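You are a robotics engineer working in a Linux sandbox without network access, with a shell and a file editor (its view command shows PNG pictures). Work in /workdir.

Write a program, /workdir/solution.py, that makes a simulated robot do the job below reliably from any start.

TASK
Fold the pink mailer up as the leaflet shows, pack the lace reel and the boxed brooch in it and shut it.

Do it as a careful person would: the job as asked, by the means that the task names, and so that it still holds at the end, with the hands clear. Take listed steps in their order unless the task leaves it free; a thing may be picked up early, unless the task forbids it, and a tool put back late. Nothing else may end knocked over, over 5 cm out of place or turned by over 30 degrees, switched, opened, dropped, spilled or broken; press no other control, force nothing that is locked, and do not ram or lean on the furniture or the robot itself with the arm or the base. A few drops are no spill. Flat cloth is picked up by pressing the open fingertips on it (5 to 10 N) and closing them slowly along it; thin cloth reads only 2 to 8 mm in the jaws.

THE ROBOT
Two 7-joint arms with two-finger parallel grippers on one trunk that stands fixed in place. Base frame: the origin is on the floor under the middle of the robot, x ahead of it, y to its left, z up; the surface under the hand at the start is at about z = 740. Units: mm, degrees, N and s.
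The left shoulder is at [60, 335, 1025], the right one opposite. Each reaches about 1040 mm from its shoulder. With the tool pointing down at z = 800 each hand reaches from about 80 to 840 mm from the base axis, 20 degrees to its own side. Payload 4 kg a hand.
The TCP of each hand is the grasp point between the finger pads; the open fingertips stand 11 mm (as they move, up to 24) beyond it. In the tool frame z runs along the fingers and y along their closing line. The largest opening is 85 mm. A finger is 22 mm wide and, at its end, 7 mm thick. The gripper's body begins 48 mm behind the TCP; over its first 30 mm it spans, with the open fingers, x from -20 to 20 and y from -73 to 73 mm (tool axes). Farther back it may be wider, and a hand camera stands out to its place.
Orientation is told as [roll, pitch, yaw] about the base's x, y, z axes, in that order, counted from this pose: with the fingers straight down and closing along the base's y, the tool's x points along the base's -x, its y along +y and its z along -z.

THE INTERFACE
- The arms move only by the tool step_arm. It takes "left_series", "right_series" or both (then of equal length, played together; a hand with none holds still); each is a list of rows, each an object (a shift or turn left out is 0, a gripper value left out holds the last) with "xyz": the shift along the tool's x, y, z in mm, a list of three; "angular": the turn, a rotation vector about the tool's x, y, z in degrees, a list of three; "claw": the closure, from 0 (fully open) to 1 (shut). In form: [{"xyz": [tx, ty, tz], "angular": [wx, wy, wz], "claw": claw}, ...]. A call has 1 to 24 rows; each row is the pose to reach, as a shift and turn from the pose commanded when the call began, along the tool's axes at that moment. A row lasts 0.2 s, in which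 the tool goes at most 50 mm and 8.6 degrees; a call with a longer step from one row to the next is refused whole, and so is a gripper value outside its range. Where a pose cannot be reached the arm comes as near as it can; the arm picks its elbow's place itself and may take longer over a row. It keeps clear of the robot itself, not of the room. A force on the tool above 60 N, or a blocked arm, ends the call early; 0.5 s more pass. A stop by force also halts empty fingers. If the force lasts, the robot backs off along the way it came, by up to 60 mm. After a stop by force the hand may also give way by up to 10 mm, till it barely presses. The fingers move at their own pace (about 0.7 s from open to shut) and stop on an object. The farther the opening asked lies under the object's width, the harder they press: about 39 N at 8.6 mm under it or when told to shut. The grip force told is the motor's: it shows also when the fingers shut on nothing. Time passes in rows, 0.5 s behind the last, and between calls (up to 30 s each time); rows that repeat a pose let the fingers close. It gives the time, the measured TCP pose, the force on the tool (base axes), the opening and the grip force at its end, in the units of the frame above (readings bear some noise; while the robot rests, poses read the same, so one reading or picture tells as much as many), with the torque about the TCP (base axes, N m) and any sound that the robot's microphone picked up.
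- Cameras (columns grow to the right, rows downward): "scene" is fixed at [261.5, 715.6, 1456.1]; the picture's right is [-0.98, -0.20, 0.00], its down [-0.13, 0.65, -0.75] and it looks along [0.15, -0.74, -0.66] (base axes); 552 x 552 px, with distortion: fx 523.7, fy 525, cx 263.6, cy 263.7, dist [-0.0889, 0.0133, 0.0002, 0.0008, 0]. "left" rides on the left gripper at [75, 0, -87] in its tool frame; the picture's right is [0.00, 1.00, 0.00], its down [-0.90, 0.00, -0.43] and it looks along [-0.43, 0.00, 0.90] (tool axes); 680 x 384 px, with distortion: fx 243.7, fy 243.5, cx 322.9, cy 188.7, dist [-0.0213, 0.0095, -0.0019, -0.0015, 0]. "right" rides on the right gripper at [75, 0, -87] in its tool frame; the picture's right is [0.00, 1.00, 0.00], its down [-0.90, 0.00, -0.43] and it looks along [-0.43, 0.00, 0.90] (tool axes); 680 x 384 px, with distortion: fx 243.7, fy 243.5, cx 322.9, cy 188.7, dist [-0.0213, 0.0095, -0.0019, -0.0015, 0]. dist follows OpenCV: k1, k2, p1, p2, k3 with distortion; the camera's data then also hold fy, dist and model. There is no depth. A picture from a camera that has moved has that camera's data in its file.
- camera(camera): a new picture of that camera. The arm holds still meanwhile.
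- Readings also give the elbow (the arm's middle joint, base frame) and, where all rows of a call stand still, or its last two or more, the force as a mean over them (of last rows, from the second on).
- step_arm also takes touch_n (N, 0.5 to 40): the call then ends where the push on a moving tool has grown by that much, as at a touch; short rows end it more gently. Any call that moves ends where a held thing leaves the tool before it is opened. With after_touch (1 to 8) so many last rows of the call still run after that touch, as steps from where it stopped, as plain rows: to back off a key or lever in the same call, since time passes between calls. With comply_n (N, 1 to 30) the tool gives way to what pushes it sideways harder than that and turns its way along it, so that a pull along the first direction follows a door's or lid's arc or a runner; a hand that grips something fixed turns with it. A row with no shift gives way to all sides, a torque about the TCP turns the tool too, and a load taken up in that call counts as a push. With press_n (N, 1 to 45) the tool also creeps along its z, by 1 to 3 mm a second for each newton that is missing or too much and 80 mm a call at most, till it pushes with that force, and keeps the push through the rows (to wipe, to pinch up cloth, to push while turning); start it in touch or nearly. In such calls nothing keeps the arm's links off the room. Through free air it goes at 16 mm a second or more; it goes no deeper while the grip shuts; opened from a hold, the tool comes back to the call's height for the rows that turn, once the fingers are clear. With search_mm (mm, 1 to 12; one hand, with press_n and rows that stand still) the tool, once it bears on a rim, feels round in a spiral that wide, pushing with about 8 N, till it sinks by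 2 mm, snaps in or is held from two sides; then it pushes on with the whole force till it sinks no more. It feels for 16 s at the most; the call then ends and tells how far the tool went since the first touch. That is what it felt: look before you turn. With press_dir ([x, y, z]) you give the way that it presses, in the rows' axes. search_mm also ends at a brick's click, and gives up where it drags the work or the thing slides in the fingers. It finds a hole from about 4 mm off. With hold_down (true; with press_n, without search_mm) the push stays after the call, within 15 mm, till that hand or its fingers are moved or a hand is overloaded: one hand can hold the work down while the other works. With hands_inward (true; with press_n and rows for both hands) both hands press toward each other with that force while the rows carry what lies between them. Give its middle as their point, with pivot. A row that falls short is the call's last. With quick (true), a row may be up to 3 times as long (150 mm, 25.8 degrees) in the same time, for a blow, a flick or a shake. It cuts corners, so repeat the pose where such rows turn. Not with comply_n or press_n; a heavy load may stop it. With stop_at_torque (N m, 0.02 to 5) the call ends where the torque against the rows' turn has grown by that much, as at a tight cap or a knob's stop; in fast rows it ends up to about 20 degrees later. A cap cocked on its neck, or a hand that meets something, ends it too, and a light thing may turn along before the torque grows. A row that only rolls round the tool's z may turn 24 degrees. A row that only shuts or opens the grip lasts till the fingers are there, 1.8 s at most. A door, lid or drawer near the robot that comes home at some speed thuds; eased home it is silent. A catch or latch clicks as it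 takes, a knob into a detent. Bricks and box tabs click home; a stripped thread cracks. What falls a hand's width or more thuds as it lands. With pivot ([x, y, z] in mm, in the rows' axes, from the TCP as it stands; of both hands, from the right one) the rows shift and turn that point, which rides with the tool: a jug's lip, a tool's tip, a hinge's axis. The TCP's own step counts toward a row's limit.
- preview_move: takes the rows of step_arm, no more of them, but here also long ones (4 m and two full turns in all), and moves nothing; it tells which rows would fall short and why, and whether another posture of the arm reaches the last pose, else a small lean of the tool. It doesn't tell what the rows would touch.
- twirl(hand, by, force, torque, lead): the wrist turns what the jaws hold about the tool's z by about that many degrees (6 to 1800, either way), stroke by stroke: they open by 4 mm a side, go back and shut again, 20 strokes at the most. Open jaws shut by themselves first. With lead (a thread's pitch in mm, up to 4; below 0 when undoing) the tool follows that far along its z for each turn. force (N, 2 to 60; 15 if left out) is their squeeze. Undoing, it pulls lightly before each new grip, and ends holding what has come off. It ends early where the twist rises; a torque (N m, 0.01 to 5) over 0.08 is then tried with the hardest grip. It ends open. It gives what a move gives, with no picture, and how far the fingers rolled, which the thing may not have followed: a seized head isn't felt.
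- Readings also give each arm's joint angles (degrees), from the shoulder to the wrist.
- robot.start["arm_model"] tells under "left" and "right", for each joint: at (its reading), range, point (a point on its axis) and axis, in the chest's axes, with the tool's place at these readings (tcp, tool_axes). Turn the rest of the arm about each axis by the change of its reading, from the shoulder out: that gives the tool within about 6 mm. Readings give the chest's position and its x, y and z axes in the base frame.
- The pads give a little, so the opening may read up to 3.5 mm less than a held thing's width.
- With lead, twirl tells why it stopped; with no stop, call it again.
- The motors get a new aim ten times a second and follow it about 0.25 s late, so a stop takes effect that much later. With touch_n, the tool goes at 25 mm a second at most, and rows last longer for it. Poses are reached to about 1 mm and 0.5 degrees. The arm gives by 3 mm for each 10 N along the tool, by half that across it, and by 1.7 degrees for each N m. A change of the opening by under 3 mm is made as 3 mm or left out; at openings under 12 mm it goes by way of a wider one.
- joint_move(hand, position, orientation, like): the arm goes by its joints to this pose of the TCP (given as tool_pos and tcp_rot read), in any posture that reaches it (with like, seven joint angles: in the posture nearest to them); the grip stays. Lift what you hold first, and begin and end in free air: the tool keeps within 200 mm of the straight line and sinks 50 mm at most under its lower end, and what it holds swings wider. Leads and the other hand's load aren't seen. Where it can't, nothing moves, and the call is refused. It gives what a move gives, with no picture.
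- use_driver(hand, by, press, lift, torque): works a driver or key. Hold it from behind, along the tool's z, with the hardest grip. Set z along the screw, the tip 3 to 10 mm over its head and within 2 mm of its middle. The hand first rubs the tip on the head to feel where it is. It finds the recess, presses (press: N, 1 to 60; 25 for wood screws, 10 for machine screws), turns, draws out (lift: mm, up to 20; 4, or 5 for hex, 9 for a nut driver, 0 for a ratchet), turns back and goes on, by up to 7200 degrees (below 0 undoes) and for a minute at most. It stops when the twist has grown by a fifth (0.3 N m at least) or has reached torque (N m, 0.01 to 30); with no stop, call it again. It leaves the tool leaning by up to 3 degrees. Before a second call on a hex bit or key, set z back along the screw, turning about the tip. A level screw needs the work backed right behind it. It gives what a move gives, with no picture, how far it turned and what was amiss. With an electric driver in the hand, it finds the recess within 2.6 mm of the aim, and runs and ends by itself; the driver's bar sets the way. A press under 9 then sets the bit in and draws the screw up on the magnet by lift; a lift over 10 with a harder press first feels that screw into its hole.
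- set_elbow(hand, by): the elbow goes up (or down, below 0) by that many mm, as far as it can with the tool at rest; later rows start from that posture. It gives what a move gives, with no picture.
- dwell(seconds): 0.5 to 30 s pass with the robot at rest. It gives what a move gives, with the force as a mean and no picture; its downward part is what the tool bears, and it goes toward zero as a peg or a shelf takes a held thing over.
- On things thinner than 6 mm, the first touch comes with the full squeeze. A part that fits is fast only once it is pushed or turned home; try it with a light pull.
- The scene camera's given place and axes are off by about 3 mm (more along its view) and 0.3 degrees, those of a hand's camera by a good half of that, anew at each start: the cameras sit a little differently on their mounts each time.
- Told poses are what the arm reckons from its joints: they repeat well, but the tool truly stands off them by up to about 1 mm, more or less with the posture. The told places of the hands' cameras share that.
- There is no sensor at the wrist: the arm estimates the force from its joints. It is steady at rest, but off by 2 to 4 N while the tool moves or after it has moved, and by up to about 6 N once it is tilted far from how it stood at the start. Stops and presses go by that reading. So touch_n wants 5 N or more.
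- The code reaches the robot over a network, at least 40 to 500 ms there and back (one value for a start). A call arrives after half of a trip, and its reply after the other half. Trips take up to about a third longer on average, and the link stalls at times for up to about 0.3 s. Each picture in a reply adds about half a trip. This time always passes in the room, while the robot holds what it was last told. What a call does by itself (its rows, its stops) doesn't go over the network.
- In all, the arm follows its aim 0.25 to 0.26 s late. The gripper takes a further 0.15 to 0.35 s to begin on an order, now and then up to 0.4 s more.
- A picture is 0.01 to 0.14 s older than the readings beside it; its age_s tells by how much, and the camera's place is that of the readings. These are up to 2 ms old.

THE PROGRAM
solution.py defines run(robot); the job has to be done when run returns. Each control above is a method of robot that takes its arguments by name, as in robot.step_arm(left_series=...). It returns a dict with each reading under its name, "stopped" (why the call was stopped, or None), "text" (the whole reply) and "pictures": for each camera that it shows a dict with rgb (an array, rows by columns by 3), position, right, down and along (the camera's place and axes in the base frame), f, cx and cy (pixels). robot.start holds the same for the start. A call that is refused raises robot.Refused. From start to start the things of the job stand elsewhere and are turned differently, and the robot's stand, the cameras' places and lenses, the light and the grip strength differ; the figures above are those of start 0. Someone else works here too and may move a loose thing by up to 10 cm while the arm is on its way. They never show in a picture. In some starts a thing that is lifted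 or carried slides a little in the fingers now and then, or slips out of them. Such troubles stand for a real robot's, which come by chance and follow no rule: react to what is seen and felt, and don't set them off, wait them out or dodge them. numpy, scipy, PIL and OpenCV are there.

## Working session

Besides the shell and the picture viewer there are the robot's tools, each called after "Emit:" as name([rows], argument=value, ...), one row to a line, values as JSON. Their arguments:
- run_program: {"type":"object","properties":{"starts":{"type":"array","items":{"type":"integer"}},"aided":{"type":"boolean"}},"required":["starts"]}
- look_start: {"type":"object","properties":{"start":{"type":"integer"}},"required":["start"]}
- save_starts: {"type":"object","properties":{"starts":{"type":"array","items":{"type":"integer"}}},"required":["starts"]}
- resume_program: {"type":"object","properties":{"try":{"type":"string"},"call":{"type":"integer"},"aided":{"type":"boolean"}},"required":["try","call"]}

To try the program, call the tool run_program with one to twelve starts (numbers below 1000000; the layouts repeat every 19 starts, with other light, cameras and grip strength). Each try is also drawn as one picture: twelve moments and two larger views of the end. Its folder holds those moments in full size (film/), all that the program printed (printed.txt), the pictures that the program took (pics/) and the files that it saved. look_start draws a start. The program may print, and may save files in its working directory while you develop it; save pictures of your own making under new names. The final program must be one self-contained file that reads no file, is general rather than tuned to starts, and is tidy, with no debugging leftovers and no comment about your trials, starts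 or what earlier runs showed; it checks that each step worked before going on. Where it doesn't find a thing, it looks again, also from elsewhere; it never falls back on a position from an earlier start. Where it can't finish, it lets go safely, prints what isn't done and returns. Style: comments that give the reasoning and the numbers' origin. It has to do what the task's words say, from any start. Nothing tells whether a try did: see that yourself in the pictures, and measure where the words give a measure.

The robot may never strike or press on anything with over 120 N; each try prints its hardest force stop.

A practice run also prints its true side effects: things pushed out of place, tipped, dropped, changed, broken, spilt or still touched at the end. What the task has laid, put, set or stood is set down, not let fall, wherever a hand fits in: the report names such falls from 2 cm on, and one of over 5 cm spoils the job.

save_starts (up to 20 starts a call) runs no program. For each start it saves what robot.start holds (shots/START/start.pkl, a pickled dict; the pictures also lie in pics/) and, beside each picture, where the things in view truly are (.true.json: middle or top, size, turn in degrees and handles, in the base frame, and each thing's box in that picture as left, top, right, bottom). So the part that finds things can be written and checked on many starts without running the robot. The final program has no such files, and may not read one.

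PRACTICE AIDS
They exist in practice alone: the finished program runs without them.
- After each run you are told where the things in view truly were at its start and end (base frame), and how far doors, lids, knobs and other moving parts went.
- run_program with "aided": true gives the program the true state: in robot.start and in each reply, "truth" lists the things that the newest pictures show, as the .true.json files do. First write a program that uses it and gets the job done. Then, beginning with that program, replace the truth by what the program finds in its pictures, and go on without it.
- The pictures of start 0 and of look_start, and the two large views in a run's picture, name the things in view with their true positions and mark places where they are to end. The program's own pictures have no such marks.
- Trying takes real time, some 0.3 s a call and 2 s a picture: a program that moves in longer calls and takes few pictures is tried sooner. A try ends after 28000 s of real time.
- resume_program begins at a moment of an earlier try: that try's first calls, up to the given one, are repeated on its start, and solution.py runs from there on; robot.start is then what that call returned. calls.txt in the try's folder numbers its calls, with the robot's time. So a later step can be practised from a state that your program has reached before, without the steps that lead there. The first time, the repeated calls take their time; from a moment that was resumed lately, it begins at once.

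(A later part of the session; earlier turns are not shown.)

```bash
cd /workdir && ls && wc -l src/*.py && cat src/p5_fold.py
```

```text
cand_079.py
dev
good_071.py
m1.png
m2.png
m3.png
pics
runs
shots
solution.py
src
src_070
src_071
src_079
start0
v
  189 src/p1_geom.py
  300 src/p2_vision.py
  139 src/p3_arms.py
  242 src/p4_job.py
  316 src/p5_fold.py
  291 src/p6_pack.py
   75 src/p7_run.py
 1552 total

    # -- The back wall and the front wall ---------------------------------------------------------

    def lifting(self, x, z, lean):
        """Waypoint of the lifter's shut fingers, with the tips' edge that faces the card at x, z.
        They lean back, so that the card's edge rests on them, and stay clear of its thumb notch."""
        return self.frame.tip((x, self.lifter * 26, z), ry(-lean) @ DOWN, at=(-11, 0, TIP))

    def holding(self, x, y, z, slant=(52, 90, 8)):
        """Waypoint of the other hand's shut fingers, z above the table and y to their own side."""
        s = -self.lifter
        return self.frame.touch((x, s * y, z), UP, from_side(s, *slant))

    def crease_back(self):
        """Hold the back wall down, swing the base up by the overhanging edge, and tip the blank
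        back on its base: the back wall and the lid then stand off the table."""
        arms, lifter, holder = self.arms, self.lifter, -self.lifter
        reach = END_X + 113.5  # from the back crease to the front edge

        def under_edge(angle, lean):  # 20 mm deep, and 3 mm into the card so that it grips
            x = END_X - reach * cos(angle) + 20 * sin(lean) / cos(lean) + 3
            return self.lifting(x, reach * sin(angle) - 20, lean)

        def on_face(angle, lean):
            return self.lifting(END_X - 146 * cos(angle) - CARD / 2 * sin(angle), 146 * sin(angle), lean)

        def on_top(angle, radius=140):
            place = (END_X + 4 - radius * cos(angle), lifter * 26, radius * sin(angle) + 4)
            return self.frame.tip(place, DOWN, at=(11, 0, TIP))

        self.bend_wrist(lifter, POSTURE_NEAR)
        if not self.overhang:
            return self.crease_on_table()
        arms.move({holder: [self.holding(92, y, z, BEHIND) for y, z in ((60, 60), (10, 25), (10, 5))],
                   lifter: [self.lifting(x, z, 12) for x, z in ((-128, 50), (-122, 25), (-119, -20))]})
        arms.press(holder, 20)
        arms.move({lifter: [under_edge(*stop) for stop in ((0, 12), (4, 12), (10, 12), (20, 14), (32, 18))]}, mm=25)
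        arms.move({lifter: [under_edge(45, 22), *(on_face(angle, 24) for angle in (60, 75, 88, 96, 96, 96, 96)),
                            on_face(80, 20), on_face(62, 16), on_face(45, 12), self.lifting(-75, 165, 0)]})
        arms.move({holder: [self.holding(92, 40, 35, BEHIND), self.holding(60, 150, 130)],
                   lifter: [self.lifting(-75, 165, 0), on_top(70, 165)]})
        arms.move({lifter: [*(on_top(angle) for angle in (56, 42, 28, 14, 3)), self.lifting(-60, 130, 0)]})
        self.angles['back'] = 40
        return self.sight(HAND, {'back': 10, 'lid': 5, 'front': 5}).angles['back'] > 22

    def crease_on_table(self):
        """The same with no overhang. One open pad pushes on the front edge with about 9 N and lifts it
        by friction. It may slip, but each lift leaves the edge a little higher, until the pad goes
        under it. The jaws then pinch the front wall and set the base down, which creases that wall too."""
        arms, s, holder = self.arms, self.lifter, -self.lifter
        reach = END_X + 113.5

        def pad(angle, radius, lean, gap=85):
            """The near pad's tip at this angle and radius about the back crease's foot."""
            place = vec(END_X, s * 40, -0.3) + radius * leaning(90 - angle)
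            return self.frame.tip(place, ry(-lean) @ from_side(s, 90), gap, at=(0, s * gap / 2, tip_reach(gap)))

        def on_wall(angle, gap=0, z=30):
            """The jaws round the upright front wall, z above its crease, with the base at this angle."""
            place = vec(END_X, s * 40, z + CARD / 2) + 2 * END_X * leaning(90 - angle)
            return self.frame.tip(place, from_side(s, 90), gap)

        retreat = [self.holding(92, 10, 12, BEHIND), self.holding(92, 40, 35, BEHIND), self.holding(60, 150, 130)]
        arms.move({holder: [self.holding(92, y, z, BEHIND) for y, z in ((60, 60), (10, 25), (10, 5))],
                   s: [pad(angle, radius, 3) for angle, radius in ((28, 200), (12, 180), (3, reach + 9))]})
        arms.press(holder, 30)
        # The lean keeps the far pad off the base; the hand turns with the card, or the edge would roll off.
        for peak, lean, push in ((24, 3, 7), (30, 8, 7.5), (34, 13, 8)):
            arms.move({s: [pad(3, reach + 9, lean), pad(0, reach + 5, lean), pad(0, reach - push, lean)]}, mm=5)
            angles = (2, *range(6, peak, 4), peak, peak, peak)
            arms.move({s: [pad(angle, reach - push, lean - angle) for angle in angles]}, mm=3)
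            arms.move({s: [pad(0.45 * peak, reach - push / 2, lean - 0.45 * peak),
                           pad(0.3 * peak, reach + 9, lean)]}, mm=6)
        arms.move({s: [pad(3, reach + 12, 22), pad(1, reach + 5, 22), pad(1, 153, 22)]}, mm=10)
        stops = ((6, 150, 22), (14, 148, 22), (28, 145, 22), (42, 143, 22, 70), (60, 144, 22, 60),
                 (75, 140, 14, 45), (89, 134, 0, 30))
        arms.move({s: [pad(*stop) for stop in stops] + [on_wall(90)]}, mm=20)
        if not self.pinched(s):
            arms.move({s: [on_wall(90, 85), on_wall(60, 85, 100)], holder: retreat})
            self.sight(HAND, {'back': 10})
            return False
        arms.wait(2)
        arms.move({s: [on_wall(angle) for angle in (75, 60, 48)]}, mm=20)
        arms.move({holder: retreat})
        arms.move({s: [on_wall(angle) for angle in (36, 24, 12, 1)]}, mm=20)
        arms.move({s: [on_wall(0, 60)] * 3 + [on_wall(0, 60, 100), self.lifting(-60, 130, 0)]})
        self.frame = self.frame.shifted(20, 0)  # the wall springs back against the near pad
        self.angles.update({'back': 40, 'front': 44})
        return self.sight(HAND, {'back': 10, 'lid': 5, 'front': 10}).angles['back'] > 22

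    def fold_front(self):
        """Hold the base down and bend the front wall far over. Its ears land on the side walls and
        are bent outward, which takes about 17 N. It has to end between 85 and 91 degrees, or the
        inner side walls catch on its ears or on itself: 3 s at the peak leave it near 89."""
        arms, lifter, holder = self.arms, self.lifter, -self.lifter

        def under_edge(angle):
            return self.lifting(-END_X - 62 * cos(angle) + 9, 62 * sin(angle) - 20, 12)

        def on_face(angle, rise=80, radius=52, deeper=0):
            place = vec(-END_X - radius * cos(angle), lifter * 26, CARD / 2 + radius * sin(angle) - deeper)
            axes = ry(-8) @ from_side(lifter, rise, 90)
            return self.frame.touch(place, (-sin(angle), 0, -cos(angle)), axes, CARD / 2)

        self.bend_wrist(lifter, POSTURE_NEAR)
        first = 0 if self.overhang else 26
        arms.move({holder: [self.holding(24, y, z) for y, z in ((60, 60), (15, 25), (15, 5))],
                   lifter: [self.lifting(x, z, 12) for x, z in ((-120, 80), (-122, 20), (-119, 62 * sin(first) - 20))]})
        arms.press(holder, 30)
        arms.move({lifter: [under_edge(angle) for angle in (0, 0, 8, 16, 26, 38, 50) if angle >= first]}, mm=20)
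        arms.move({lifter: [on_face(65, 90, 44), on_face(80, 88, 48), on_face(100, 85, 50), on_face(120),
                            on_face(140, 78, deeper=2)]}, mm=25)
        arms.move({lifter: [on_face(152, 78, deeper=8), *[on_face(160, 78, deeper=10)] * 15,
                            on_face(150), on_face(135)]}, mm=6)
        arms.move({lifter: [*(on_face(angle) for angle in (110, 90, 70)),
                            self.frame.tip((-85, lifter * 26, 90), from_side(lifter, 80, 90))]})
        self.mind_wrist(lifter)
        arms.move({lifter: [self.frame.tip((-20, lifter * 130, 140), from_side(lifter, 60, 45), 50)]})
        self.angles.update({'front': 92, ('front ear', LEFT): -42, ('front ear', RIGHT): -42})
        return self.sight([lifter], {'front': 15, 'back': 10}).angles['front'] > 70

    def pinched(self, s):
        """Shut the jaws, and tell whether one thickness of card is between them."""
        self.arms.move({s: [(None, None, 0)] * 5})
        return 1.5 < self.arms.gap(s) < 5

    def bear_down(self, s, newtons=20):
        """Press the mailer on the table by a pinched wall. The pads slide from about the grip force
        on, unless a fingertip stands on the base. The push tips the hand up by a degree, which
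        would lift the far side, so the hand dips against that."""
        if self.arms.pose(s)[0][2] > TABLE_Z + 30:
            newtons = min(newtons, 0.65 * self.arms.squeeze(s))
        self.arms.press(s, newtons, turn=rx(s * newtons / 18))

    def hold_back_wall(self):
        """Slide the open jaws over the back wall's flat ear, raise the wall and pinch it. That hand
        then holds the mailer, and keeps the wall square, which the side wall needs to roll over.
        The inner fingertip stands on the base; at this slant the hand's body just clears the side
        flap, and its camera the wing."""
        arms, s, holder = self.arms, self.lifter, -self.lifter

        def astride(angle, x, y, gap, z=32):
            axes = ry(90 - angle) @ from_side(s, 23)
            return self.frame.tip((END_X + x, s * y, z), axes, gap, at=(0, 0, tip_reach(gap)))

        arms.move({s: [self.frame.tip((20, s * 150, 120), from_side(s, 45, 15), 50),
                       self.frame.tip((76, s * 170, 90), from_side(s, 30, -18), 50), astride(70, 28, 150, 50)],
                   holder: [self.holding(20, 18, 14), self.holding(-24, 30, 12), self.holding(-24, 30, 4)]})
        arms.press(holder, 20)
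        arms.move({s: [astride(70, 28, 90, 50)]})
        arms.move({s: [astride(74, 5, 88, 50), astride(80, -12, 76, 50), astride(90, -21, 66, 50)]}, mm=15)
        arms.move({s: [astride(90, -14, 66, 34, 24), astride(90, -6, 66, 18, 17), astride(90, 0, 66, 0, 13)]})
        if not self.pinched(s):
            arms.grip(s, 50)
            arms.move({s: [astride(90, 0, 150, 50)]})
            self.sight([s], {'back': 10})
            return False
        arms.move({holder: [self.holding(-22, 60, 60),
                            self.frame.tip((20, holder * 150, 130), from_side(holder, 45, 45, 8))]})
        self.angles['back'] = 90
        return True

    def move_in(self):
        """Drag the mailer from the edge to where both wrists have room to come from the sides."""
        arms, s, old = self.arms, self.lifter, self.frame
        self.frame = Frame(max(np.polyval(self.edge, old.y) + 120, 430), old.y, 0)
        position, axes = arms.pose(s)
        end = self.frame.point(old.local(position)), self.frame.axes @ old.axes.T @ axes
        arms.move({s: [(position + vec(0, 0, 1.5), axes, 0), (end[0] + vec(0, 0, 1.5), end[1], 0), (*end, 0)],
                   -s: [(None, None, 0), self.side_post(-s)]}, mm=30)
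        self.bear_down(s)
        self.sight([-s], {'front': 10, 'lid': 5})
        return 1.5 < arms.gap(s) < 5

    # -- Ears and side walls ----------------------------------------------------------------------

    def swing_flap(self, s, end, crease_y, z, axes, peak, start_x=84, longer=0, hold=0):
        """Carry a flap of the wall at this end (+1 back, -1 front) round its upright crease with the
        shut fingers, and go out the same way: farther out, its tip would catch on the pads.
        A crease yields to 5 N, so more than that at the peak tells that the fingers got stuck."""
        arms = self.arms

        def at(x, y, higher=0):
            return self.frame.tip((end * x, s * y, z + higher), axes)

        def behind(angle):
            radius = longer + np.interp(angle, (10, 85, 110, 165), (35, 30, 39, 39))
            place = (end * (END_X + 1 - radius * sin(angle)), s * (crease_y + radius * cos(angle)), z)
            return self.frame.touch(place, (end * cos(angle), s * sin(angle), 0), axes, CARD / 2)

        angles = [angle for angle in (10, 35, 60, 85, 110, 130, 150) if angle < peak] + [peak]
        arms.move({s: [at(start_x, 150, 11), at(start_x - 2, 112), *map(behind, angles)]}, mm=30)
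        free = arms.load(s) < 14
        if hold:
            arms.wait(hold)
        arms.move({s: [*map(behind, angles[:3:-1] + [100]), at(21, crease_y + 26), at(21, 145, 8)]}, mm=30)
        return free

    def poking(self, s, x):
        """Waypoints that push the ear at x in to 100 degrees. It then rests at the top of its
        friction's range; under 75 degrees its foot would stand on the side wall and lock it."""
        return [self.frame.tip((x, s * y, z), from_side(s, 28)) for y, z in ((135, 22), (100, 17), (81, 17), (135, 22))]

    def fold_ears(self, s):
        """The ears are pushed at their feet: higher up, the push would tip their wall."""
        arms = self.arms
        self.mind_elbow(s)
        for name, end, swing, start_x in (('back ear', 1, -16, 84), ('front ear', -1, 10, 112)):
            if self.angles.get((name, s), 0) < 60:
                free = self.swing_flap(s, end, EAR_Y, 16.5, from_side(s, 28, 0, swing), 165, start_x, hold=0.5)
                self.angles[name, s] = 84 if free else 45
                if not free:
                    break
        arms.move({s: [self.side_post(s)]})
        # An ear stands out of the outline only up to about 35 degrees, so the fit starts there.
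        swung = [(name, s) for name in ('back ear', 'front ear') if self.angles[name, s] > 60]
        self.angles.update(dict.fromkeys(swung, 40))
        seen = self.sight([s], {'front': 3, **dict.fromkeys(swung, 15)})
        folded = [ear for ear in swung if seen.angles[ear] > 25]
        self.angles.update(dict.fromkeys(folded, 84))
        if len(folded) < 2:
            return False
        # The hand brushes the back ear while it is at the front one, so that is pushed in again. And
        # until the first side wall is up nothing holds the front wall, so that is nudged upright.
        path = [self.frame.tip((20, s * 150, 40), from_side(s, 28)), *self.poking(s, 20)]
        if s != self.lifter:
            nudge = (-84, 130), (-84, 66), (-66, 66), (-60, 66), (-60, 66), (-74, 66), (-74, 150)
            path += [self.frame.tip((x, s * y, 42), from_side(s, 28)) for x, y in nudge]
        arms.move({s: path})
        self.angles['front'] = 90
        return True

    def raise_side(self, s):
        """The holder tips the mailer so that a finger gets under the side flap. The finger raises
        it till the outer wall lies on the ears, and goes on to break the crease at the wall's top."""
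        arms, holder = self.arms, -s
        arms.clicks = 0  # the next one is this side's tab

        def at(y, z, rise):
            return self.frame.tip((-22, s * y, z), from_side(s, rise))

        def behind(angle, radius, rise, slope):
            """At this angle and radius about the foot crease, against card of this slope."""
            place = (-22, s * (SIDE_Y + radius * cos(angle)), CARD / 2 + radius * sin(angle))
            return self.frame.touch(place, (0, s * sin(slope), -cos(slope)), from_side(s, rise), CARD / 2)

        # It tips about its far edge, the other side's wall or flat flap, and so by 50 mm at the near one.
        far, tilt = (SIDE_Y, 10) if self.angles.get(('outer', holder), 0) else (214, 6.7)
        position, axes = arms.pose(holder)
        pivot, turn = self.frame.point((0, holder * far, 0)), self.frame.axes @ rx(s * tilt) @ self.frame.axes.T
        tipped = pivot + turn @ (position + vec(0, 0, 1) - pivot), turn @ axes, 0
        arms.move({s: [at(236, 70, 36), at(228, 26, 33)], holder: [tipped]}, deg=3)
        arms.move({s: [at(194, 12, 33)]})
        arms.move({holder: [(position - vec(0, 0, 1), axes, 0)]}, deg=3)
        self.bear_down(holder)
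        arms.move({s: [behind(*stop) for stop in ((25, 101, 30, 40), (40, 99, 28, 60), (55, 97, 30, 80),
                                                  (70, 95, 35, 95), (85, 93, 40, 110), (100, 91, 45, 130),
                                                  (112, 88, 50, 150), (120, 80, 60, 170), (125, 70, 65, 190))]}, mm=20)
        arms.move({s: [at(55, 85, 60), at(90, 95, 50), at(140, 90, 42), self.side_post(s)]})
        self.angles.update({('outer', s): 47, ('top', s): 45})
        seen = self.sight_creases(s, {('outer', s): 10, ('top', s): 10, ('inner', s): 5})
        if seen['outer', s] < 15:  # an ear that has sprung back locks it
            before_ears = self.frame.tip((0, s * 140, 60), from_side(s, 28))
            arms.move({s: [before_ears, *self.poking(s, 20), *self.poking(s, -20), before_ears, self.side_post(s)]})
        return seen['outer', s] > 25 and seen['top', s] > 20

    def roll_side(self, s):
        """One open finger raises the outer wall again, the other rolls the inner wall over the
        ears; then the jaws shut on the double wall, and a push on its top sends the tab home."""
        arms, upright = self.arms, ry(-15) @ DOWN  # the lean keeps the hand off the lid

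        def outer_finger(y, z, rise, gap):
            axes = ry(-15) @ from_side(s, rise, 90)
            return self.frame.tip((-5, s * y, z), axes, gap, at=(0, s * gap / 2, tip_reach(gap)))

        def above(x, y, z, gap=0):
            return self.frame.tip((x, s * y, z), upright, gap)

        arms.move({s: [self.side_post(s)]})
        self.mind_elbow(s)
        arms.move({s: [outer_finger(205, 50, 38, 50)]})
        raising = (195, 38), (165, 42), (135, 46), (110, 47), (86, 46)
        arms.move({s: [outer_finger(y, z, 38, 50) for y, z in raising]}, mm=30)
        rolling = (44, 60, 50), (38, 75, 45), (32, 90, 40), (27, 90, 34)
        arms.move({s: [outer_finger(85.5, *stop) for stop in rolling]}, mm=20)
        arms.move({s: [outer_finger(85, 25, 90, 22)] * 2 + [above(-5, 80, 23)] * 5}, mm=20)
        rolled = 6 < arms.gap(s) < 13  # outer wall, ear and inner wall
        arms.move({s: [above(-5, 78, 23, 30)] * 3 + [above(-25, 78, 90, 30)]})
        if rolled:
            arms.move({s: [above(-10, 78, 95)] * 2 + [above(0, 78, 72)]})
            arms.press(s, 14, rows=8, hold=False)
            if not arms.clicks:
                arms.press(s, 24, rows=6, hold=False)
            arms.move({s: [above(-10, 76, 100)]})
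        self.mind_wrist(s)
        self.angles.update({('outer', s): 90, ('top', s): 90, ('inner', s): 90})
        return rolled and arms.clicks > 0

    def change_hands(self):
        """The free hand pinches the front wall, and the other lets go of the back wall."""
        arms, s = self.arms, -self.lifter

        def astride(y, z):
            return self.frame.tip((-END_X - 1, s * y, z), from_side(s, 60), 35)

        arms.move({s: [self.frame.tip((-30, s * 75, 125), from_side(s, 70, 45), 35), astride(44, 80), astride(20, 36)]})
        if not self.pinched(s):
            arms.grip(s, 35)
            arms.move({s: [astride(50, 90), self.side_post(s)]})
            self.sight([s], {'front': 10})
            return False
        self.bear_down(s)
        arms.release(-s, 30)
        arms.move({-s: [self.frame.tip((54, -s * 150, 38), from_side(-s, 23), 30), self.side_post(-s)]})
        self.sight([-s], {('front ear', -s): 10})
        return True
```

```bash
cd /workdir && cat src/p6_pack.py src/p7_run.py
```

```text
    def let_go_of_box(self):
        """With both hands off, see whether the side walls stay up."""
        arms, s = self.arms, -self.lifter
        arms.release(s, 35)
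        arms.move({s: [self.frame.tip((-52, s * 50, 90), from_side(s, 60), 35), self.side_post(s)],
                   -s: [(None, None, None), self.side_post(-s)]})
        seen = self.sight(HAND, {'lid': 5, **{('outer', s): 5 for s in HAND}})
        self.closer = self.hand_for(self.items['round'])
        return all(abs(seen.angles['outer', s] - 90) < 12 for s in HAND)

    # -- Packing ----------------------------------------------------------------------------------

    def hand_for(self, item):
        return LEFT if self.frame.local(item.origin)[1] > 0 else RIGHT

    def plan_grasp(self, shape):
        """(hand, Frame of the thing turned to the jaws, lean) with room for the wrist and the hand.

        The jaws close across the box. The reel goes to the back of it, so that hand leans away
        from the lid. The last joint's range lets a hand turn inward only."""
        item = self.items[shape]
        s, mailer = self.hand_for(item), rim_points(self.frame, self.angles)
        if shape == 'round':
            choices = [(s * yaw, 17) for yaw in range(0, 181, 15)]
        else:
            choices = [(s * ((s * item.yaw + 20) % 90 - 20 + more), lean) for lean in (0, 10) for more in (0, 90)]

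        def want(choice):
            position, axes, _ = waypoint = self.gripping(Frame(item.x, item.y, choice[0]), shape, choice[1], 0, 0)
            hand = position + HAND_CORNERS @ axes.T
            clearance = np.linalg.norm(hand[:, None] - mailer, axis=2).min()
            return max(ROOM[0] + 10 - wrist_room(s, waypoint), 0) + 2 * max(25 - clearance, 0)

        yaw, lean = min(choices, key=want)
        return s, Frame(item.x, item.y, yaw), lean

    @staticmethod
    def gripping(place, shape, lean, z, gap, tilt=0):
        """Waypoint of the jaws round a thing that is z above this place. The tilt is about its lower
        edge on the side that the hand then leans to."""
        tips = vec(GRIP_X[shape], 0, 5 + 11 * sin(lean))  # their lowest corner 5 mm up the thing
        edge = vec(0, -np.sign(tilt) * ITEM_WIDTH / 2, 0)
        return place.tip(edge + rx(tilt) @ (tips - edge) + vec(0, 0, z), rx(tilt) @ ry(-lean) @ DOWN, gap,
                         at=(0, 0, tip_reach(ITEM_WIDTH)))

    def spot_item(self, s, shape):
        """Note where this hand's camera shows the thing. Returns the view, or None if it isn't there."""
        view, item = self.arms.view(s), self.items[shape]
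        score, place = fit_item(view, item.x, item.y, TABLE_Z + ITEM_HEIGHT, shape, reach=50)
        place = place if score > ITEM_SCORE else find_items([view]).get(shape)
        self.items[shape] = place or self.search_item(shape)
        return view if place else None

    def search_item(self, shape):
        """Look over the table from above, from several places."""
        for x, y in SURVEY:
            place = find_items(self.look_down(x, y, self.frame.y / 2)).get(shape)
            if place:
                return place
        raise Failed('the %s is not to be seen' % ITEM_NAME[shape])

    def pick_up(self, shape):
        """Returns the hand that holds the thing, its place and the hand's lean; None if it failed."""
        arms = self.arms
        s, planned, lean = self.plan_grasp(shape)
        arms.move({s: [self.gripping(planned, shape, lean, 110, 85)]})
        view, item = self.spot_item(s, shape), self.items[shape]
        if not view or item.offset(planned)[0] > 12:
            return None
        place = Frame(item.x, item.y, planned.yaw + (wrap(item.yaw - planned.yaw, 90) if shape == 'square' else 0))
        # It may be moved at any time, and jaws that shut beside its middle would tip it over.
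        rose = find_rose(view, item)
        if all(arms.move({s: [self.gripping(place, shape, lean, z, 85)]}, **options)
               and np.linalg.norm(find_rose(arms.view(s), item) - rose) < 4
               for z, options in ((28, {}), (0, {'touch_n': 10}))):
            arms.move({s: [(None, None, 44)] * 5})
            if abs(arms.gap(s) - 53) < 4:
                return s, place, lean
            arms.grip(s, 85)
        arms.move({s: [self.gripping(place, shape, lean, 110, 85)]})
        self.spot_item(s, shape)
        return None

    def pack(self, shape):
        """The hand's links are wider than the box leaves room for beside a wall, so the thing is
        tilted, set down on its inner edge and let go. It is carried low for as long as it can be."""
        arms = self.arms
        held = self.pick_up(shape)
        if not held:
            return False
        s, place, lean = held
        # Nothing holds the box, so it may have been moved. If not, two cameras have placed it better.
        known = self.frame
        if self.sight([-s]).frame.offset(known)[0] < 8:
            self.frame = known
        side = self.closer if shape == 'round' else -self.closer
        x, y = SLOT[shape]

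        def over_slot(z, gap, back=0, inward=0):
            slot = self.frame.shifted(x - back, side * (y - inward))
            return self.gripping(slot, shape, lean, CARD + 0.5 + z, gap, side * 17)

        beside = self.frame.shifted(-20, s * 215)
        try:
            arms.move({s: [self.gripping(place, shape, lean, 15, 44), self.gripping(beside, shape, lean, 18, 44),
                           self.gripping(self.frame.shifted(-20, s * 135), shape, lean, 78, 44),
                           over_slot(75, 44, 12, 15), over_slot(40, 44, 4, 8), over_slot(14, 44)]}, carrying=True)
            arms.move({s: [over_slot(0, 44)]}, carrying=True, touch_n=8)
        except Slipped:
            self.items[shape] = Frame(*arms.pose(s)[0][:2], 0)
            if abs(self.frame.local(arms.pose(s)[0])[1]) > SIDE_Y:
                arms.move({s: [(arms.pose(s)[0] + vec(0, 0, 80), None, 85)]})
                return False
        arms.release(s, 62)
        arms.move({s: [(arms.aim[s][0] + vec(0, 0, 20), None, 62), over_slot(55, 62, 0, 8), over_slot(110, 62, 20, 8),
                       self.frame.tip((0, 0, 125), DOWN, 85)]})
        found = self.find_in_box(s, shape)
        self.mind_wrist(s)
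        arms.move({s: [self.frame.tip((-20, s * 140, 140), from_side(s, 70, 45), 85), self.side_post(s)]})
        return found

    def find_in_box(self, s, shape):
        """Whether the thing lies in the box. The walls' shade weakens its outline there."""
        z = TABLE_Z + CARD + ITEM_HEIGHT
        score, place = fit_item(self.arms.view(s), self.frame.x, self.frame.y, z, shape, reach=50)
        if score > 0.4:
            self.items[shape] = place
        return score > 0.4

    # -- The lid ----------------------------------------------------------------------------------
    #
    # It has no catch: only the tuck flap's spring against the front wall keeps it shut. So that
    # flap is bent no farther than it takes to enter, and is held from its first bend until it is in.

    def astride_wing(self, s, angle, radius, gap):
        """Waypoint of the jaws round a wing of the upright lid, with the tips at this radius."""
        place = (END_X + 0.8 - radius * sin(angle), s * (WING_Y + radius * cos(angle)), 115)
        return self.frame.tip(place, from_side(s, 10, 0, -angle), gap)

    def hold_lid(self):
        """Slide the open jaws over a flat wing, as far as the palm allows, and pinch the upright lid."""
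        arms, s = self.arms, -self.closer
        arms.move({side: [self.side_post(side)] for side in HAND})
        for side in HAND:
            self.mind_elbow(side)
        self.sight(HAND, {'lid': 5})
        arms.move({s: [self.astride_wing(s, 0, radius, 36) for radius in (88, -13)]})
        if not self.pinched(s):
            arms.grip(s, 36)
            arms.move({s: [self.astride_wing(s, 0, 88, 36)]})
            return False
        self.bear_down(s, 15)
        return True

    def break_crease(self, s):
        """A new crease is half as stiff again for its first 11 degrees. A push that overcomes that
        can twist the box in the other hand, so the wing is first pinched and turned."""
        arms = self.arms
        if arms.gap(s) > 1:  # this hand has held the lid
            arms.release(s, 30)
        else:
            arms.move({s: [self.astride_wing(s, 0, 88, 30)]})
        arms.move({s: [self.astride_wing(s, 0, 10, 30)]})
        arms.move({s: [self.astride_wing(s, angle, 10, 0) for angle in (0, 0, 0, 0, 0, 8, 16, 24, 28, 28)]})
        arms.move({s: [self.astride_wing(s, 18, radius, 24) for radius in (10, 10, 10, 10, 85)]})

    def card_shows(self, s, spots):
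        """Whether this hand's camera shows card at most of these places."""
        view = self.arms.view(s)
        return view.sample(view.pink, view.project(self.frame.point(spots))[None]).mean() > 0.5

    def fold_wing(self, s, peak, hold):
        """Swing the wing round like an ear. It is checked from low down: from higher up it would
        have the box behind it, pink on pink."""
        arms, wing, axes = self.arms, ('wing', s), from_side(s, 10, 0, -16)
        if wing not in self.angles:
            self.break_crease(s)
        free = self.swing_flap(s, 1, WING_Y, 118, axes, peak, longer=2, hold=hold)
        arms.move({s: [self.frame.tip((21, s * 190, 80), axes)]})
        if free and self.card_shows(s, [(x, s * WING_Y, z) for x in (15, 20, 25) for z in (118, 124, 130)]):
            self.angles[wing] = 0.55 * peak
            return True
        self.angles[wing] = 15
        arms.move({s: [self.side_post(s)]})
        self.sight([s], {wing: 15})
        return False

    def hold_wing(self):
        """Pinch the folded wing flat on the lid, as a handle to swing the lid by."""
        arms, s = self.arms, self.closer

        def astride(x, y, gap):
            return self.frame.tip((x, s * y, 125), from_side(s, 14, 0, 3), gap, at=(0, 0, tip_reach(gap)))

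        arms.move({s: [astride(40, 135, 50)] * 3})
        arms.move({s: [astride(40, 90, 50), astride(40, 52, 50)]}, mm=20)
        arms.move({s: [astride(44, 52, 36), astride(48, 52, 20)] + [astride(51, 52, 0)] * 5})
        if not 4.5 < arms.gap(s) < 14:  # lid and wing, with the crease's bulge
            arms.grip(s, 36)
            arms.move({s: [astride(44, 160, 36)]})
            return False
        self.bear_down(s, 15)
        self.angles['wing', s] = 172
        return True

    def on_lid(self, lid, off=CARD / 2):
        """Waypoint of the free hand's shut, upright fingers on the lid's outside, near its front."""
        return self.frame.touch(HINGE + 78 * leaning(lid), leaning(lid - 90), DOWN, off)

    def tuck_shows(self, s, lid):
        """Whether there is card where the tuck flap's end is if it has sprung out."""
        end = HINGE + LID * leaning(lid) + 42 * leaning(lid + 60)
        return self.card_shows(s, [end + vec(0, y, 0) for y in range(-40, 41, 5)])

    def tuck_in(self):
        """One hand swings the lid while the other bends the tuck flap and leads it in behind the
        front wall; that hand then takes the lid over. It pushes close to the pinch, or the box
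        would twist in the jaws."""
        arms, s, guide = self.arms, self.closer, -self.closer
        position, axes = arms.pose(s)

        def swung(lid):
            pivot, turn = self.frame.point(HINGE), self.frame.axes @ ry(-lid) @ self.frame.axes.T
            return pivot + turn @ (position - pivot) - vec(0, 0, 1), turn @ axes, 0

        def on_tuck(lid, tuck, radius=38, off=CARD / 2):
            place = HINGE + LID * leaning(lid) + radius * leaning(lid + tuck) + vec(0, s * 15, 0)
            return self.frame.touch(place, leaning(lid + tuck - 90), DOWN, off)

        def swing(*stops, deg):
            """Returns the weight that both hands then put on the box."""
            arms.move({s: [swung(stop[0]) for stop in stops], guide: [on_tuck(*stop) for stop in stops]}, deg=deg)
            return arms.force(s)[2] + arms.force(guide)[2]

        arms.move({guide: [self.frame.tip((20, guide * 170, 230), from_side(guide, 70, 45))]})
        # The flap's tip clears the front wall from 106 degrees on; the box gives way by a few more.
        for bend in (114, 120, 126):
            arms.move({guide: [self.frame.tip((60, guide * 30, 250), DOWN), on_tuck(0, 0, 85, 14),
                               on_tuck(0, 0, off=14), *(on_tuck(0, tuck) for tuck in (0, 20, 45, 70, 92))]}, mm=30)
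            before = swing((8, 95, 42), (20, 98, 46), (35, 106, 48), (48, bend, 48), deg=5)
            for lid, stops in ((62, [(57, bend, 48), (62, bend - 2, 42)]), (65, [(65, bend - 5, 36)])):
                landed = swing(*stops, deg=3) > before + 7  # on the wall's top, it adds 10 N or more
                if landed:
                    break
            arms.move({guide: [on_tuck(lid, 108, 30, 12), on_tuck(lid, 108, -40, 12), self.on_lid(lid, 35)]})
            if not landed and not self.tuck_shows(guide, lid):
                break
            arms.move({guide: [self.frame.tip((0, guide * 30, 260), DOWN)]})
            arms.move({s: [swung(lid) for lid in (45, 30, 15, 0)]}, deg=6)
        else:
            return False
        arms.move({guide: [self.on_lid(67)]})
        arms.release(s, 16)
        arms.move({s: [(arms.aim[s][0] + self.frame.axes @ vec(-8, s * 90, 14), None, 16)]}, mm=20)
        return True

    def shut_lid(self):
        """Press the lid home, and wait while its crease takes the set."""
        arms, s = self.arms, -self.closer
        above = self.frame.tip((-20, s * 140, 160), from_side(s, 70, 45))
        if self.frame.offset(Frame(*arms.aim[s][0][:2], 0))[0] > 120:
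            arms.move({s: [above, self.on_lid(55, 40), self.on_lid(55, 10)]})
        arms.move({s: [self.on_lid(78), self.on_lid(88)]}, touch_n=12)
        arms.press(s, 10, rows=6, hold=False)
        arms.wait(3)
        arms.move({s: [self.on_lid(90, 15)]}, mm=4)
        # Seen from low down, a lid ajar shows against the table. The fit starts from one, since a
        # shut lid fits inside any outline.
        low = {side: self.frame.tip((-10, side * 215, 90), from_side(side, 22, 0, -8)) for side in HAND}
        arms.move({s: [self.on_lid(90, 70), above, low[s]], -s: [(None, None, 0), low[-s]]})
        arms.wait(3)
        self.angles.update({'lid': 70, 'tuck': 108, ('wing', LEFT): 98, ('wing', RIGHT): 98})
        return self.sight(HAND, {'lid': 8}).angles['lid'] > 83

    # -- Ending -----------------------------------------------------------------------------------

    def clear_hands(self):
        self.arms.move({s: [self.frame.tip((-30, s * 230, 230), from_side(s, 65), 85)] for s in HAND})
        return True

    def give_up(self):
        """Set down what is carried, open the jaws, and draw the hands back along their fingers."""
        arms = self.arms
        for s in HAND:
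            arms.settle(s)
            if abs(arms.gap(s) - 53) < 4 and arms.squeeze(s) > 10:
                arms.move({s: [(arms.aim[s][0] - vec(0, 0, 110), None, None)]}, touch_n=8)
            arms.release(s, min(arms.gap(s) + 12, 85))
            back = arms.aim[s][0] - 80 * arms.aim[s][1][:, 2]
            arms.move({s: [(back, None, None), (vec(*back[:2], max(back[2], TABLE_Z + 200)), None, None)]}, touch_n=20)

    # -- Steps that come in pairs -------------------------------------------------------------------

    def pack_reel(self):
        return self.pack('round')

    def pack_brooch(self):
        return self.pack('square')

    def first_ears(self):
        return self.fold_ears(-self.lifter)

    def first_raise(self):
        return self.raise_side(-self.lifter)

    def first_roll(self):
        return self.roll_side(-self.lifter)

    def second_ears(self):
        return self.fold_ears(self.lifter)

    def second_raise(self):
        return self.raise_side(self.lifter)

    def second_roll(self):
        return self.roll_side(self.lifter)

    def first_wing(self):
        return self.fold_wing(self.closer, 140, hold=0)  # far enough for the jaws to go round it

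    def second_wing(self):
        return self.fold_wing(-self.closer, 172, hold=1.5)  # to rest a little past square


# (step, tries, what it does). A step tells whether it worked and can be begun again if it didn't.
STEPS = (
    (Job.survey, 1, 'find the blank and the two things'),
    (Job.place_blank, 2, 'bring the blank to the edge of the table'),
    (Job.crease_back, 3, 'crease the back wall'),
    (Job.fold_front, 3, 'fold the front wall up'),
    (Job.hold_back_wall, 3, 'fold the back wall up'),
    (Job.move_in, 1, 'move the mailer from the edge'),
    (Job.first_ears, 3, 'fold the first ears in'),
    (Job.first_raise, 3, 'raise the first side wall'),
    (Job.first_roll, 4, 'roll the first side wall over'),
    (Job.change_hands, 3, 'change hands'),
    (Job.second_ears, 3, 'fold the other ears in'),
    (Job.second_raise, 3, 'raise the other side wall'),
    (Job.second_roll, 4, 'roll the other side wall over'),
    (Job.let_go_of_box, 1, 'check the box'),
    (Job.pack_reel, 10, 'pack the lace reel'),
    (Job.pack_brooch, 10, 'pack the boxed brooch'),
    (Job.hold_lid, 3, 'take the lid'),
    (Job.first_wing, 3, 'fold the first wing'),
    (Job.hold_wing, 3, 'take the lid by that wing'),
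    (Job.second_wing, 3, 'fold the other wing'),
    (Job.tuck_in, 1, 'lead the tuck flap in'),
    (Job.shut_lid, 2, 'shut the lid'),
    (Job.clear_hands, 1, 'clear the hands'),
)


def run(robot):
    job = Job(robot)
    for number, (step, tries, _) in enumerate(STEPS):
        try:
            if not any(step(job) for _ in range(tries)):
                raise Failed('its check failed')
        except (Failed, robot.Refused) as trouble:
            print('Could not %s: %s.' % (STEPS[number][2], trouble))
            print('Not done: %s.' % '; '.join(what for _, _, what in STEPS[number:]))
            with contextlib.suppress(Failed, robot.Refused):
                job.give_up()
            return
    print('The mailer is folded, packed and shut.')
```

```bash
cd /workdir && cat src/p1_geom.py src/p3_arms.py
```

```text
"""Folds the pink mailer up, packs the lace reel and the boxed brooch in it and shuts it.

The order is the leaflet's: front and back wall up, ears in, side walls up and rolled over the ears,
wings and tuck flap bent, lid shut. A model of the mailer is fitted to the hand cameras' pictures
for its place and its creases' angles, and all moves are laid out in the mailer's own frame.
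"""
import contextlib
import re

import cv2
import numpy as np
from scipy.spatial.transform import Rotation

# -------------------------------------------------------------------------------------------------
# Geometry. Units are mm, degrees, N and s. A side s is +1 for the left and -1 for the right.
# -------------------------------------------------------------------------------------------------

LEFT, RIGHT = 1, -1
HAND = {LEFT: 'left', RIGHT: 'right'}
TABLE_Z = 740.0
DOWN = np.diag([-1.0, 1.0, -1.0])  # the tool's axes with the fingers straight down
TIP = 24.0                         # the shut fingertips stand this far beyond the TCP
# Corners of the shut fingertips from their middle: 22 x 14 at the end, 22 x 26 from 6 mm back.
TIP_CORNERS = np.array([(i * 11, j * y, z) for i in (1, -1) for j in (1, -1)
                        for y, z in ((7, 0), (13, -6))], float)


def vec(*a):
    return np.array(a, float)


def sin(a):
    return np.sin(np.radians(a))


def cos(a):
    return np.cos(np.radians(a))


def wrap(a, period=360.0):
    return (a + period / 2) % period - period / 2


def rx(a):
    return np.array([[1, 0, 0], [0, cos(a), -sin(a)], [0, sin(a), cos(a)]])


def ry(a):
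    return np.array([[cos(a), 0, sin(a)], [0, 1, 0], [-sin(a), 0, cos(a)]])


def rz(a):
    return np.array([[cos(a), -sin(a), 0], [sin(a), cos(a), 0], [0, 0, 1]])


def leaning(a):
    """The way along a panel that leans this far from upright toward the robot."""
    return vec(-sin(a), 0, cos(a))


def from_side(s, rise, roll=0, swing=0):
    """Tool axes of a hand that comes from its own side and points `rise` below the level.

    With roll 0 the camera is on top and the jaws close along x; with roll 90 the camera is
    toward the robot. A swing above 0 turns the fingers toward the robot.
    """
    axes = rz(swing) @ rx(-rise) @ ry(-roll) @ np.array([[0, 1, 0], [0, 0, 1], [1, 0, 0.0]])
    mirror = np.diag([1.0, -1.0, 1.0])
    return axes if s == RIGHT else mirror @ axes @ mirror


def tip_reach(gap):
    """How far the fingertips stand beyond the TCP: they swing on 57 mm links, from 24 mm when shut
    to 11 when open."""
    return TIP - 30.3 * (0.997 - np.sqrt(1 - ((gap / 2 + 4.5) / 57.15) ** 2))


def wrist_room(s, waypoint):
    """Distance of the wrist's centre (309.5 mm behind the TCP) from the shoulder. The elbow's
    range keeps it between 243 and 735 mm."""
    return np.linalg.norm(waypoint[0] - 309.5 * waypoint[1][:, 2] - vec(60, s * 335, 1025))


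class Frame:
    """A place on the table with a heading. The mailer's has its origin under the middle of the
    base panel and its x toward the lid."""

    def __init__(self, x, y, yaw):
        self.x, self.y, self.yaw = float(x), float(y), float(yaw)
        self.origin, self.axes = vec(x, y, TABLE_Z), rz(yaw)

    def point(self, p):
        return self.origin + np.asarray(p, float) @ self.axes.T

    def local(self, p):
        return (np.asarray(p, float) - self.origin) @ self.axes

    def tip(self, p, axes, gap=0, at=(0, 0, TIP)):
        """Waypoint (TCP, tool axes, opening) that puts the tool's point `at` on this frame's p."""
        axes = self.axes @ axes
        return self.point(p) - axes @ vec(*at), axes, gap

    def touch(self, p, normal, axes, off=0.0):
        """Waypoint with the shut fingertips' middle abreast of p, and their nearest corner `off`
        in front of the plane through p with this normal."""
        normal = vec(*normal)
        return self.tip(vec(*p) + normal * (off + np.max(-(TIP_CORNERS @ axes.T) @ normal)), axes)

    def shifted(self, x, y, yaw=0):
        return Frame(*self.point((x, y, 0))[:2], self.yaw + yaw)

    def offset(self, other):
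        """Distance and difference of heading to another frame."""
        return np.hypot(self.x - other.x, self.y - other.y), abs(wrap(self.yaw - other.yaw))


# -------------------------------------------------------------------------------------------------
# The mailer's pattern, measured on rectified pictures of the flat blank.
# -------------------------------------------------------------------------------------------------

CARD = 2.8        # thickness; the creases lie at half of it
END_X = 51.6      # creases of the front and the back wall
SIDE_Y = 83.2     # creases of the side walls
EAR_Y = 79.8      # creases of the ears
WING_Y = 72.0     # creases of the lid's wings
LID = 99.4        # from the lid's crease to the tuck flap's
HINGE = np.array([52.0, 0, 63.2])  # the lid's crease once the back wall stands


def make_pattern():
    """name -> (parent, point on the crease, crease axis, outline on the flat blank)."""
    def strip(x0, x1, y):
        return [(x0, -y), (x1, -y), (x1, y), (x0, y)]

    ear = [(54.5, EAR_Y), (112, EAR_Y), (111, 103.5), (96.5, 128), (58.5, 128), (54.5, 124)]
    wing = [(116.5, WING_Y), (121, 90), (131, 105), (143, 117), (157, 127), (187, 127), (206, WING_Y)]
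    tuck = [(214.2, 69), (255, 69), (266, 64), (270.4, 53)]
    pattern = {
        'base': (None, None, None, strip(-END_X, END_X, SIDE_Y)),
        'front': ('base', (-END_X, 0), (0, 1), strip(-113.5, -END_X, EAR_Y)),
        'back': ('base', (END_X, 0), (0, -1), strip(END_X, 114.8, EAR_Y)),
        'lid': ('back', (114.8, 0), (0, -1), strip(114.8, 214.2, WING_Y)),
        'tuck': ('lid', (214.2, 0), (0, -1), tuck + [(x, -y) for x, y in tuck[::-1]]),
    }
    for s in HAND:
        for name, parent, crease, outline in (
                ('back ear', 'back', EAR_Y, ear),
                ('front ear', 'front', EAR_Y, [(-x, y) for x, y in ear]),
                ('wing', 'lid', WING_Y, wing),
                ('outer', 'base', SIDE_Y, [(-53, SIDE_Y), (53, SIDE_Y), (53, 146.3), (-53, 146.3)]),
                ('top', ('outer', s), 146.3, [(-49, 146.3), (49, 146.3), (49, 153), (-49, 153)]),
                ('inner', ('top', s), 153, [(-48.5, 153), (48.5, 153), (46, 214.5), (-46, 214.5)])):
            pattern[name, s] = (parent, (0, s * crease), (s, 0), [(x, s * y) for x, y in outline])
    return pattern


PATTERN = make_pattern()


def fold(angles):
    """name -> (rotation, shift) from the flat blank to the mailer's frame at these crease angles."""
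    placed = {'base': (np.eye(3), vec(0, 0, CARD / 2))}
    for name, (parent, point, axis, _) in PATTERN.items():
        if parent is not None:
            turn, shift = placed[parent]
            angle = angles.get(name, 0.0)
            bend, point = rx(axis[0] * angle) @ ry(axis[1] * angle), vec(*point, 0)
            placed[name] = (turn @ bend, shift + turn @ (point - bend @ point))
    return placed


def along_outline(outline, step):
    """Points round a polygon, about `step` apart, corners included."""
    corners = np.array(outline, float)
    return np.vstack([np.linspace(a, b, int(np.linalg.norm(b - a) / step) + 1, endpoint=False)
                      for a, b in zip(corners, np.roll(corners, -1, 0))])


# The rims of both faces of each panel, which is all that a silhouette can be made of.
RIMS = [(name, np.c_[points, np.full(len(points), z)])
        for name, points in ((n, along_outline(p[3], 4.0)) for n, p in PATTERN.items())
        for z in (CARD / 2, -CARD / 2)]


def rim_points(frame, angles):
    """RIMS in the base frame, for a mailer at this place with these crease angles."""
    placed = fold(angles)
    return frame.point(np.vstack([p @ placed[n][0].T + placed[n][1] for n, p in RIMS]))


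# -------------------------------------------------------------------------------------------------
# Arms
# -------------------------------------------------------------------------------------------------

class Failed(Exception):
    """A step didn't work and can't be put right."""


class Slipped(Exception):
    """The thing being carried has left the jaws."""


class Arms:
    """Moves by absolute waypoints (TCP, tool axes, opening); a None in one keeps the last value."""

    def __init__(self, robot):
        self.robot, self.now = robot, robot.start
        self.aim = {s: self.pose(s) for s in HAND}  # the commanded poses, which rows count from
        self.strained = set()  # hands whose commanded pose is only estimated, after a push
        self.mounts = {s: np.zeros(6) for s in HAND}
        self.clicks = 0

    def pose(self, s):
        turn = Rotation.from_euler('xyz', self.now[HAND[s] + '_tcp_rot'], degrees=True)
        return vec(*self.now[HAND[s] + '_tool_pos']), turn.as_matrix() @ DOWN

    def force(self, s):
        return vec(*self.now[HAND[s] + '_force'])

    def gap(self, s):
        return self.now[HAND[s] + '_finger_gap']

    def squeeze(self, s):
        return self.now[HAND[s] + '_finger_force']

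    def joints(self, s):
        return self.now[HAND[s] + '_joint angles']

    def load(self, s):
        return np.linalg.norm(self.force(s))

    def miss(self, s):
        return np.linalg.norm(self.pose(s)[0] - self.aim[s][0])

    def settle(self, s):
        """In free air, and after a stop, the measured pose is the commanded one."""
        self.aim[s] = self.pose(s)
        self.strained.discard(s)

    def note(self, reply):
        self.now = reply
        self.clicks += str(reply.get('heard', '')).count('click')

    def view(self, s):
        return View(self.robot.camera(camera=HAND[s])['pictures'][HAND[s]], self.mounts[s])

    def wait(self, seconds):
        self.note(self.robot.dwell(seconds=seconds))

    def grip(self, s, gap):
        """In a call of its own, so that the fingers are there before the arm goes on."""
        self.move({s: [(None, None, gap)] * 2})

    def release(self, s, gap):
        """Open, and end a push, so that the hand doesn't dive when it comes free."""
        self.move({s: [(*self.pose(s), gap)] * 3})

    def press(self, s, newtons, rows=3, hold=True, turn=np.eye(3)):
        """Bear straight down; with hold the push stays while the other hand works."""
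        position, axes = self.aim[s]
        self.play({s: [(position, turn @ axes, None)] * rows}, press_n=newtons, hold_down=hold,
                  press_dir=(axes.T @ vec(0, 0, -1)).tolist())
        self.settle(s)
        self.strained.add(s)
        if hold:  # the arm gives 3 mm for 10 N
            self.aim[s] = self.aim[s][0] - 0.3 * self.force(s) * (0.5, 0.5, 1), turn @ axes

    def move(self, paths, mm=45, deg=8.4, **options):
        """Play each hand's waypoints together, leg by leg, at most mm and deg to a row of 0.2 s.
        Returns False if a touch ended the move."""
        rows = {s: [] for s in paths}
        last = dict(self.aim)
        for k in range(max(map(len, paths.values()))):
            legs, count = {}, 1
            for s, path in paths.items():
                position, axes, gap = path[min(k, len(path) - 1)]
                position = last[s][0] if position is None else position
                axes = last[s][1] if axes is None else axes
                shift, turn = position - last[s][0], Rotation.from_matrix(last[s][1].T @ axes).as_rotvec()
                legs[s], last[s] = (*last[s], shift, turn, gap), (position, axes)
                size = max(np.linalg.norm(shift) / mm, np.degrees(np.linalg.norm(turn)) / deg)
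                count = max(count, int(np.ceil(size - 1e-6)))
            for s, (position, axes, shift, turn, gap) in legs.items():
                rows[s] += [(position + f * shift, axes @ Rotation.from_rotvec(f * turn).as_matrix(), gap)
                            for f in np.arange(1, count + 1) / count]
        return self.play(rows, **options)

    def play(self, rows, carrying=False, **options):
        for first in range(0, max(map(len, rows.values())), 24):
            series = {}
            for s, path in rows.items():
                origin, start = self.aim[s]
                series[HAND[s] + '_series'] = [
                    {'xyz': ((position - origin) @ start).tolist(),
                     'angular': Rotation.from_matrix(start.T @ axes).as_rotvec(degrees=True).tolist(),
                     **({} if gap is None else {'claw': float(np.clip(1 - gap / 85, 0, 1))})}
                    for position, axes, gap in path[first:first + 24]]
                self.aim[s] = path[first:first + 24][-1][:2]
            self.note(self.robot.step_arm(**series, **options))
            stopped = self.now['stopped'] or ''
            short = re.search(r'out of reach.*?row (\d+).*?short by ([\d.]+) mm', self.now['text'])
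            for s in rows:
                if stopped or short or (s in self.strained and self.load(s) < 6):
                    self.settle(s)
            if 'held thing' in stopped and carrying:
                raise Slipped
            # The rest still has to be played if only a flap has passed between the jaws, or if a
            # joint's stop has kept a hand a few mm from one row.
            if 'held thing' in stopped or (short and not stopped and float(short.group(2)) < 12):
                row = re.search(r'row (\d+)', stopped) or short
                first += int(row.group(1)) - bool(stopped) if row else 0
                return self.move({s: path[first:] for s, path in rows.items()}, carrying=carrying, **options)
            if stopped and 'touch_n' in options:
                return False
            if stopped or short:
                raise Failed(stopped or 'a hand cannot reach its place')
            if 'press_n' not in options and any(self.load(s) < 6 and self.miss(s) > 25 for s in rows):
                raise Failed('a hand did not get where it was sent')
        return True

    def take_posture(self, s, position, axes, joints):
        """Go there in the posture nearest to these joint angles, or stay if the robot finds no way."""
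        turn = Rotation.from_matrix(axes @ DOWN.T).as_euler('xyz', degrees=True)
        with contextlib.suppress(self.robot.Refused):
            self.note(self.robot.joint_move(hand=HAND[s], position=position.tolist(),
                                            orientation=turn.tolist(), like=list(joints)))
            self.settle(s)
```

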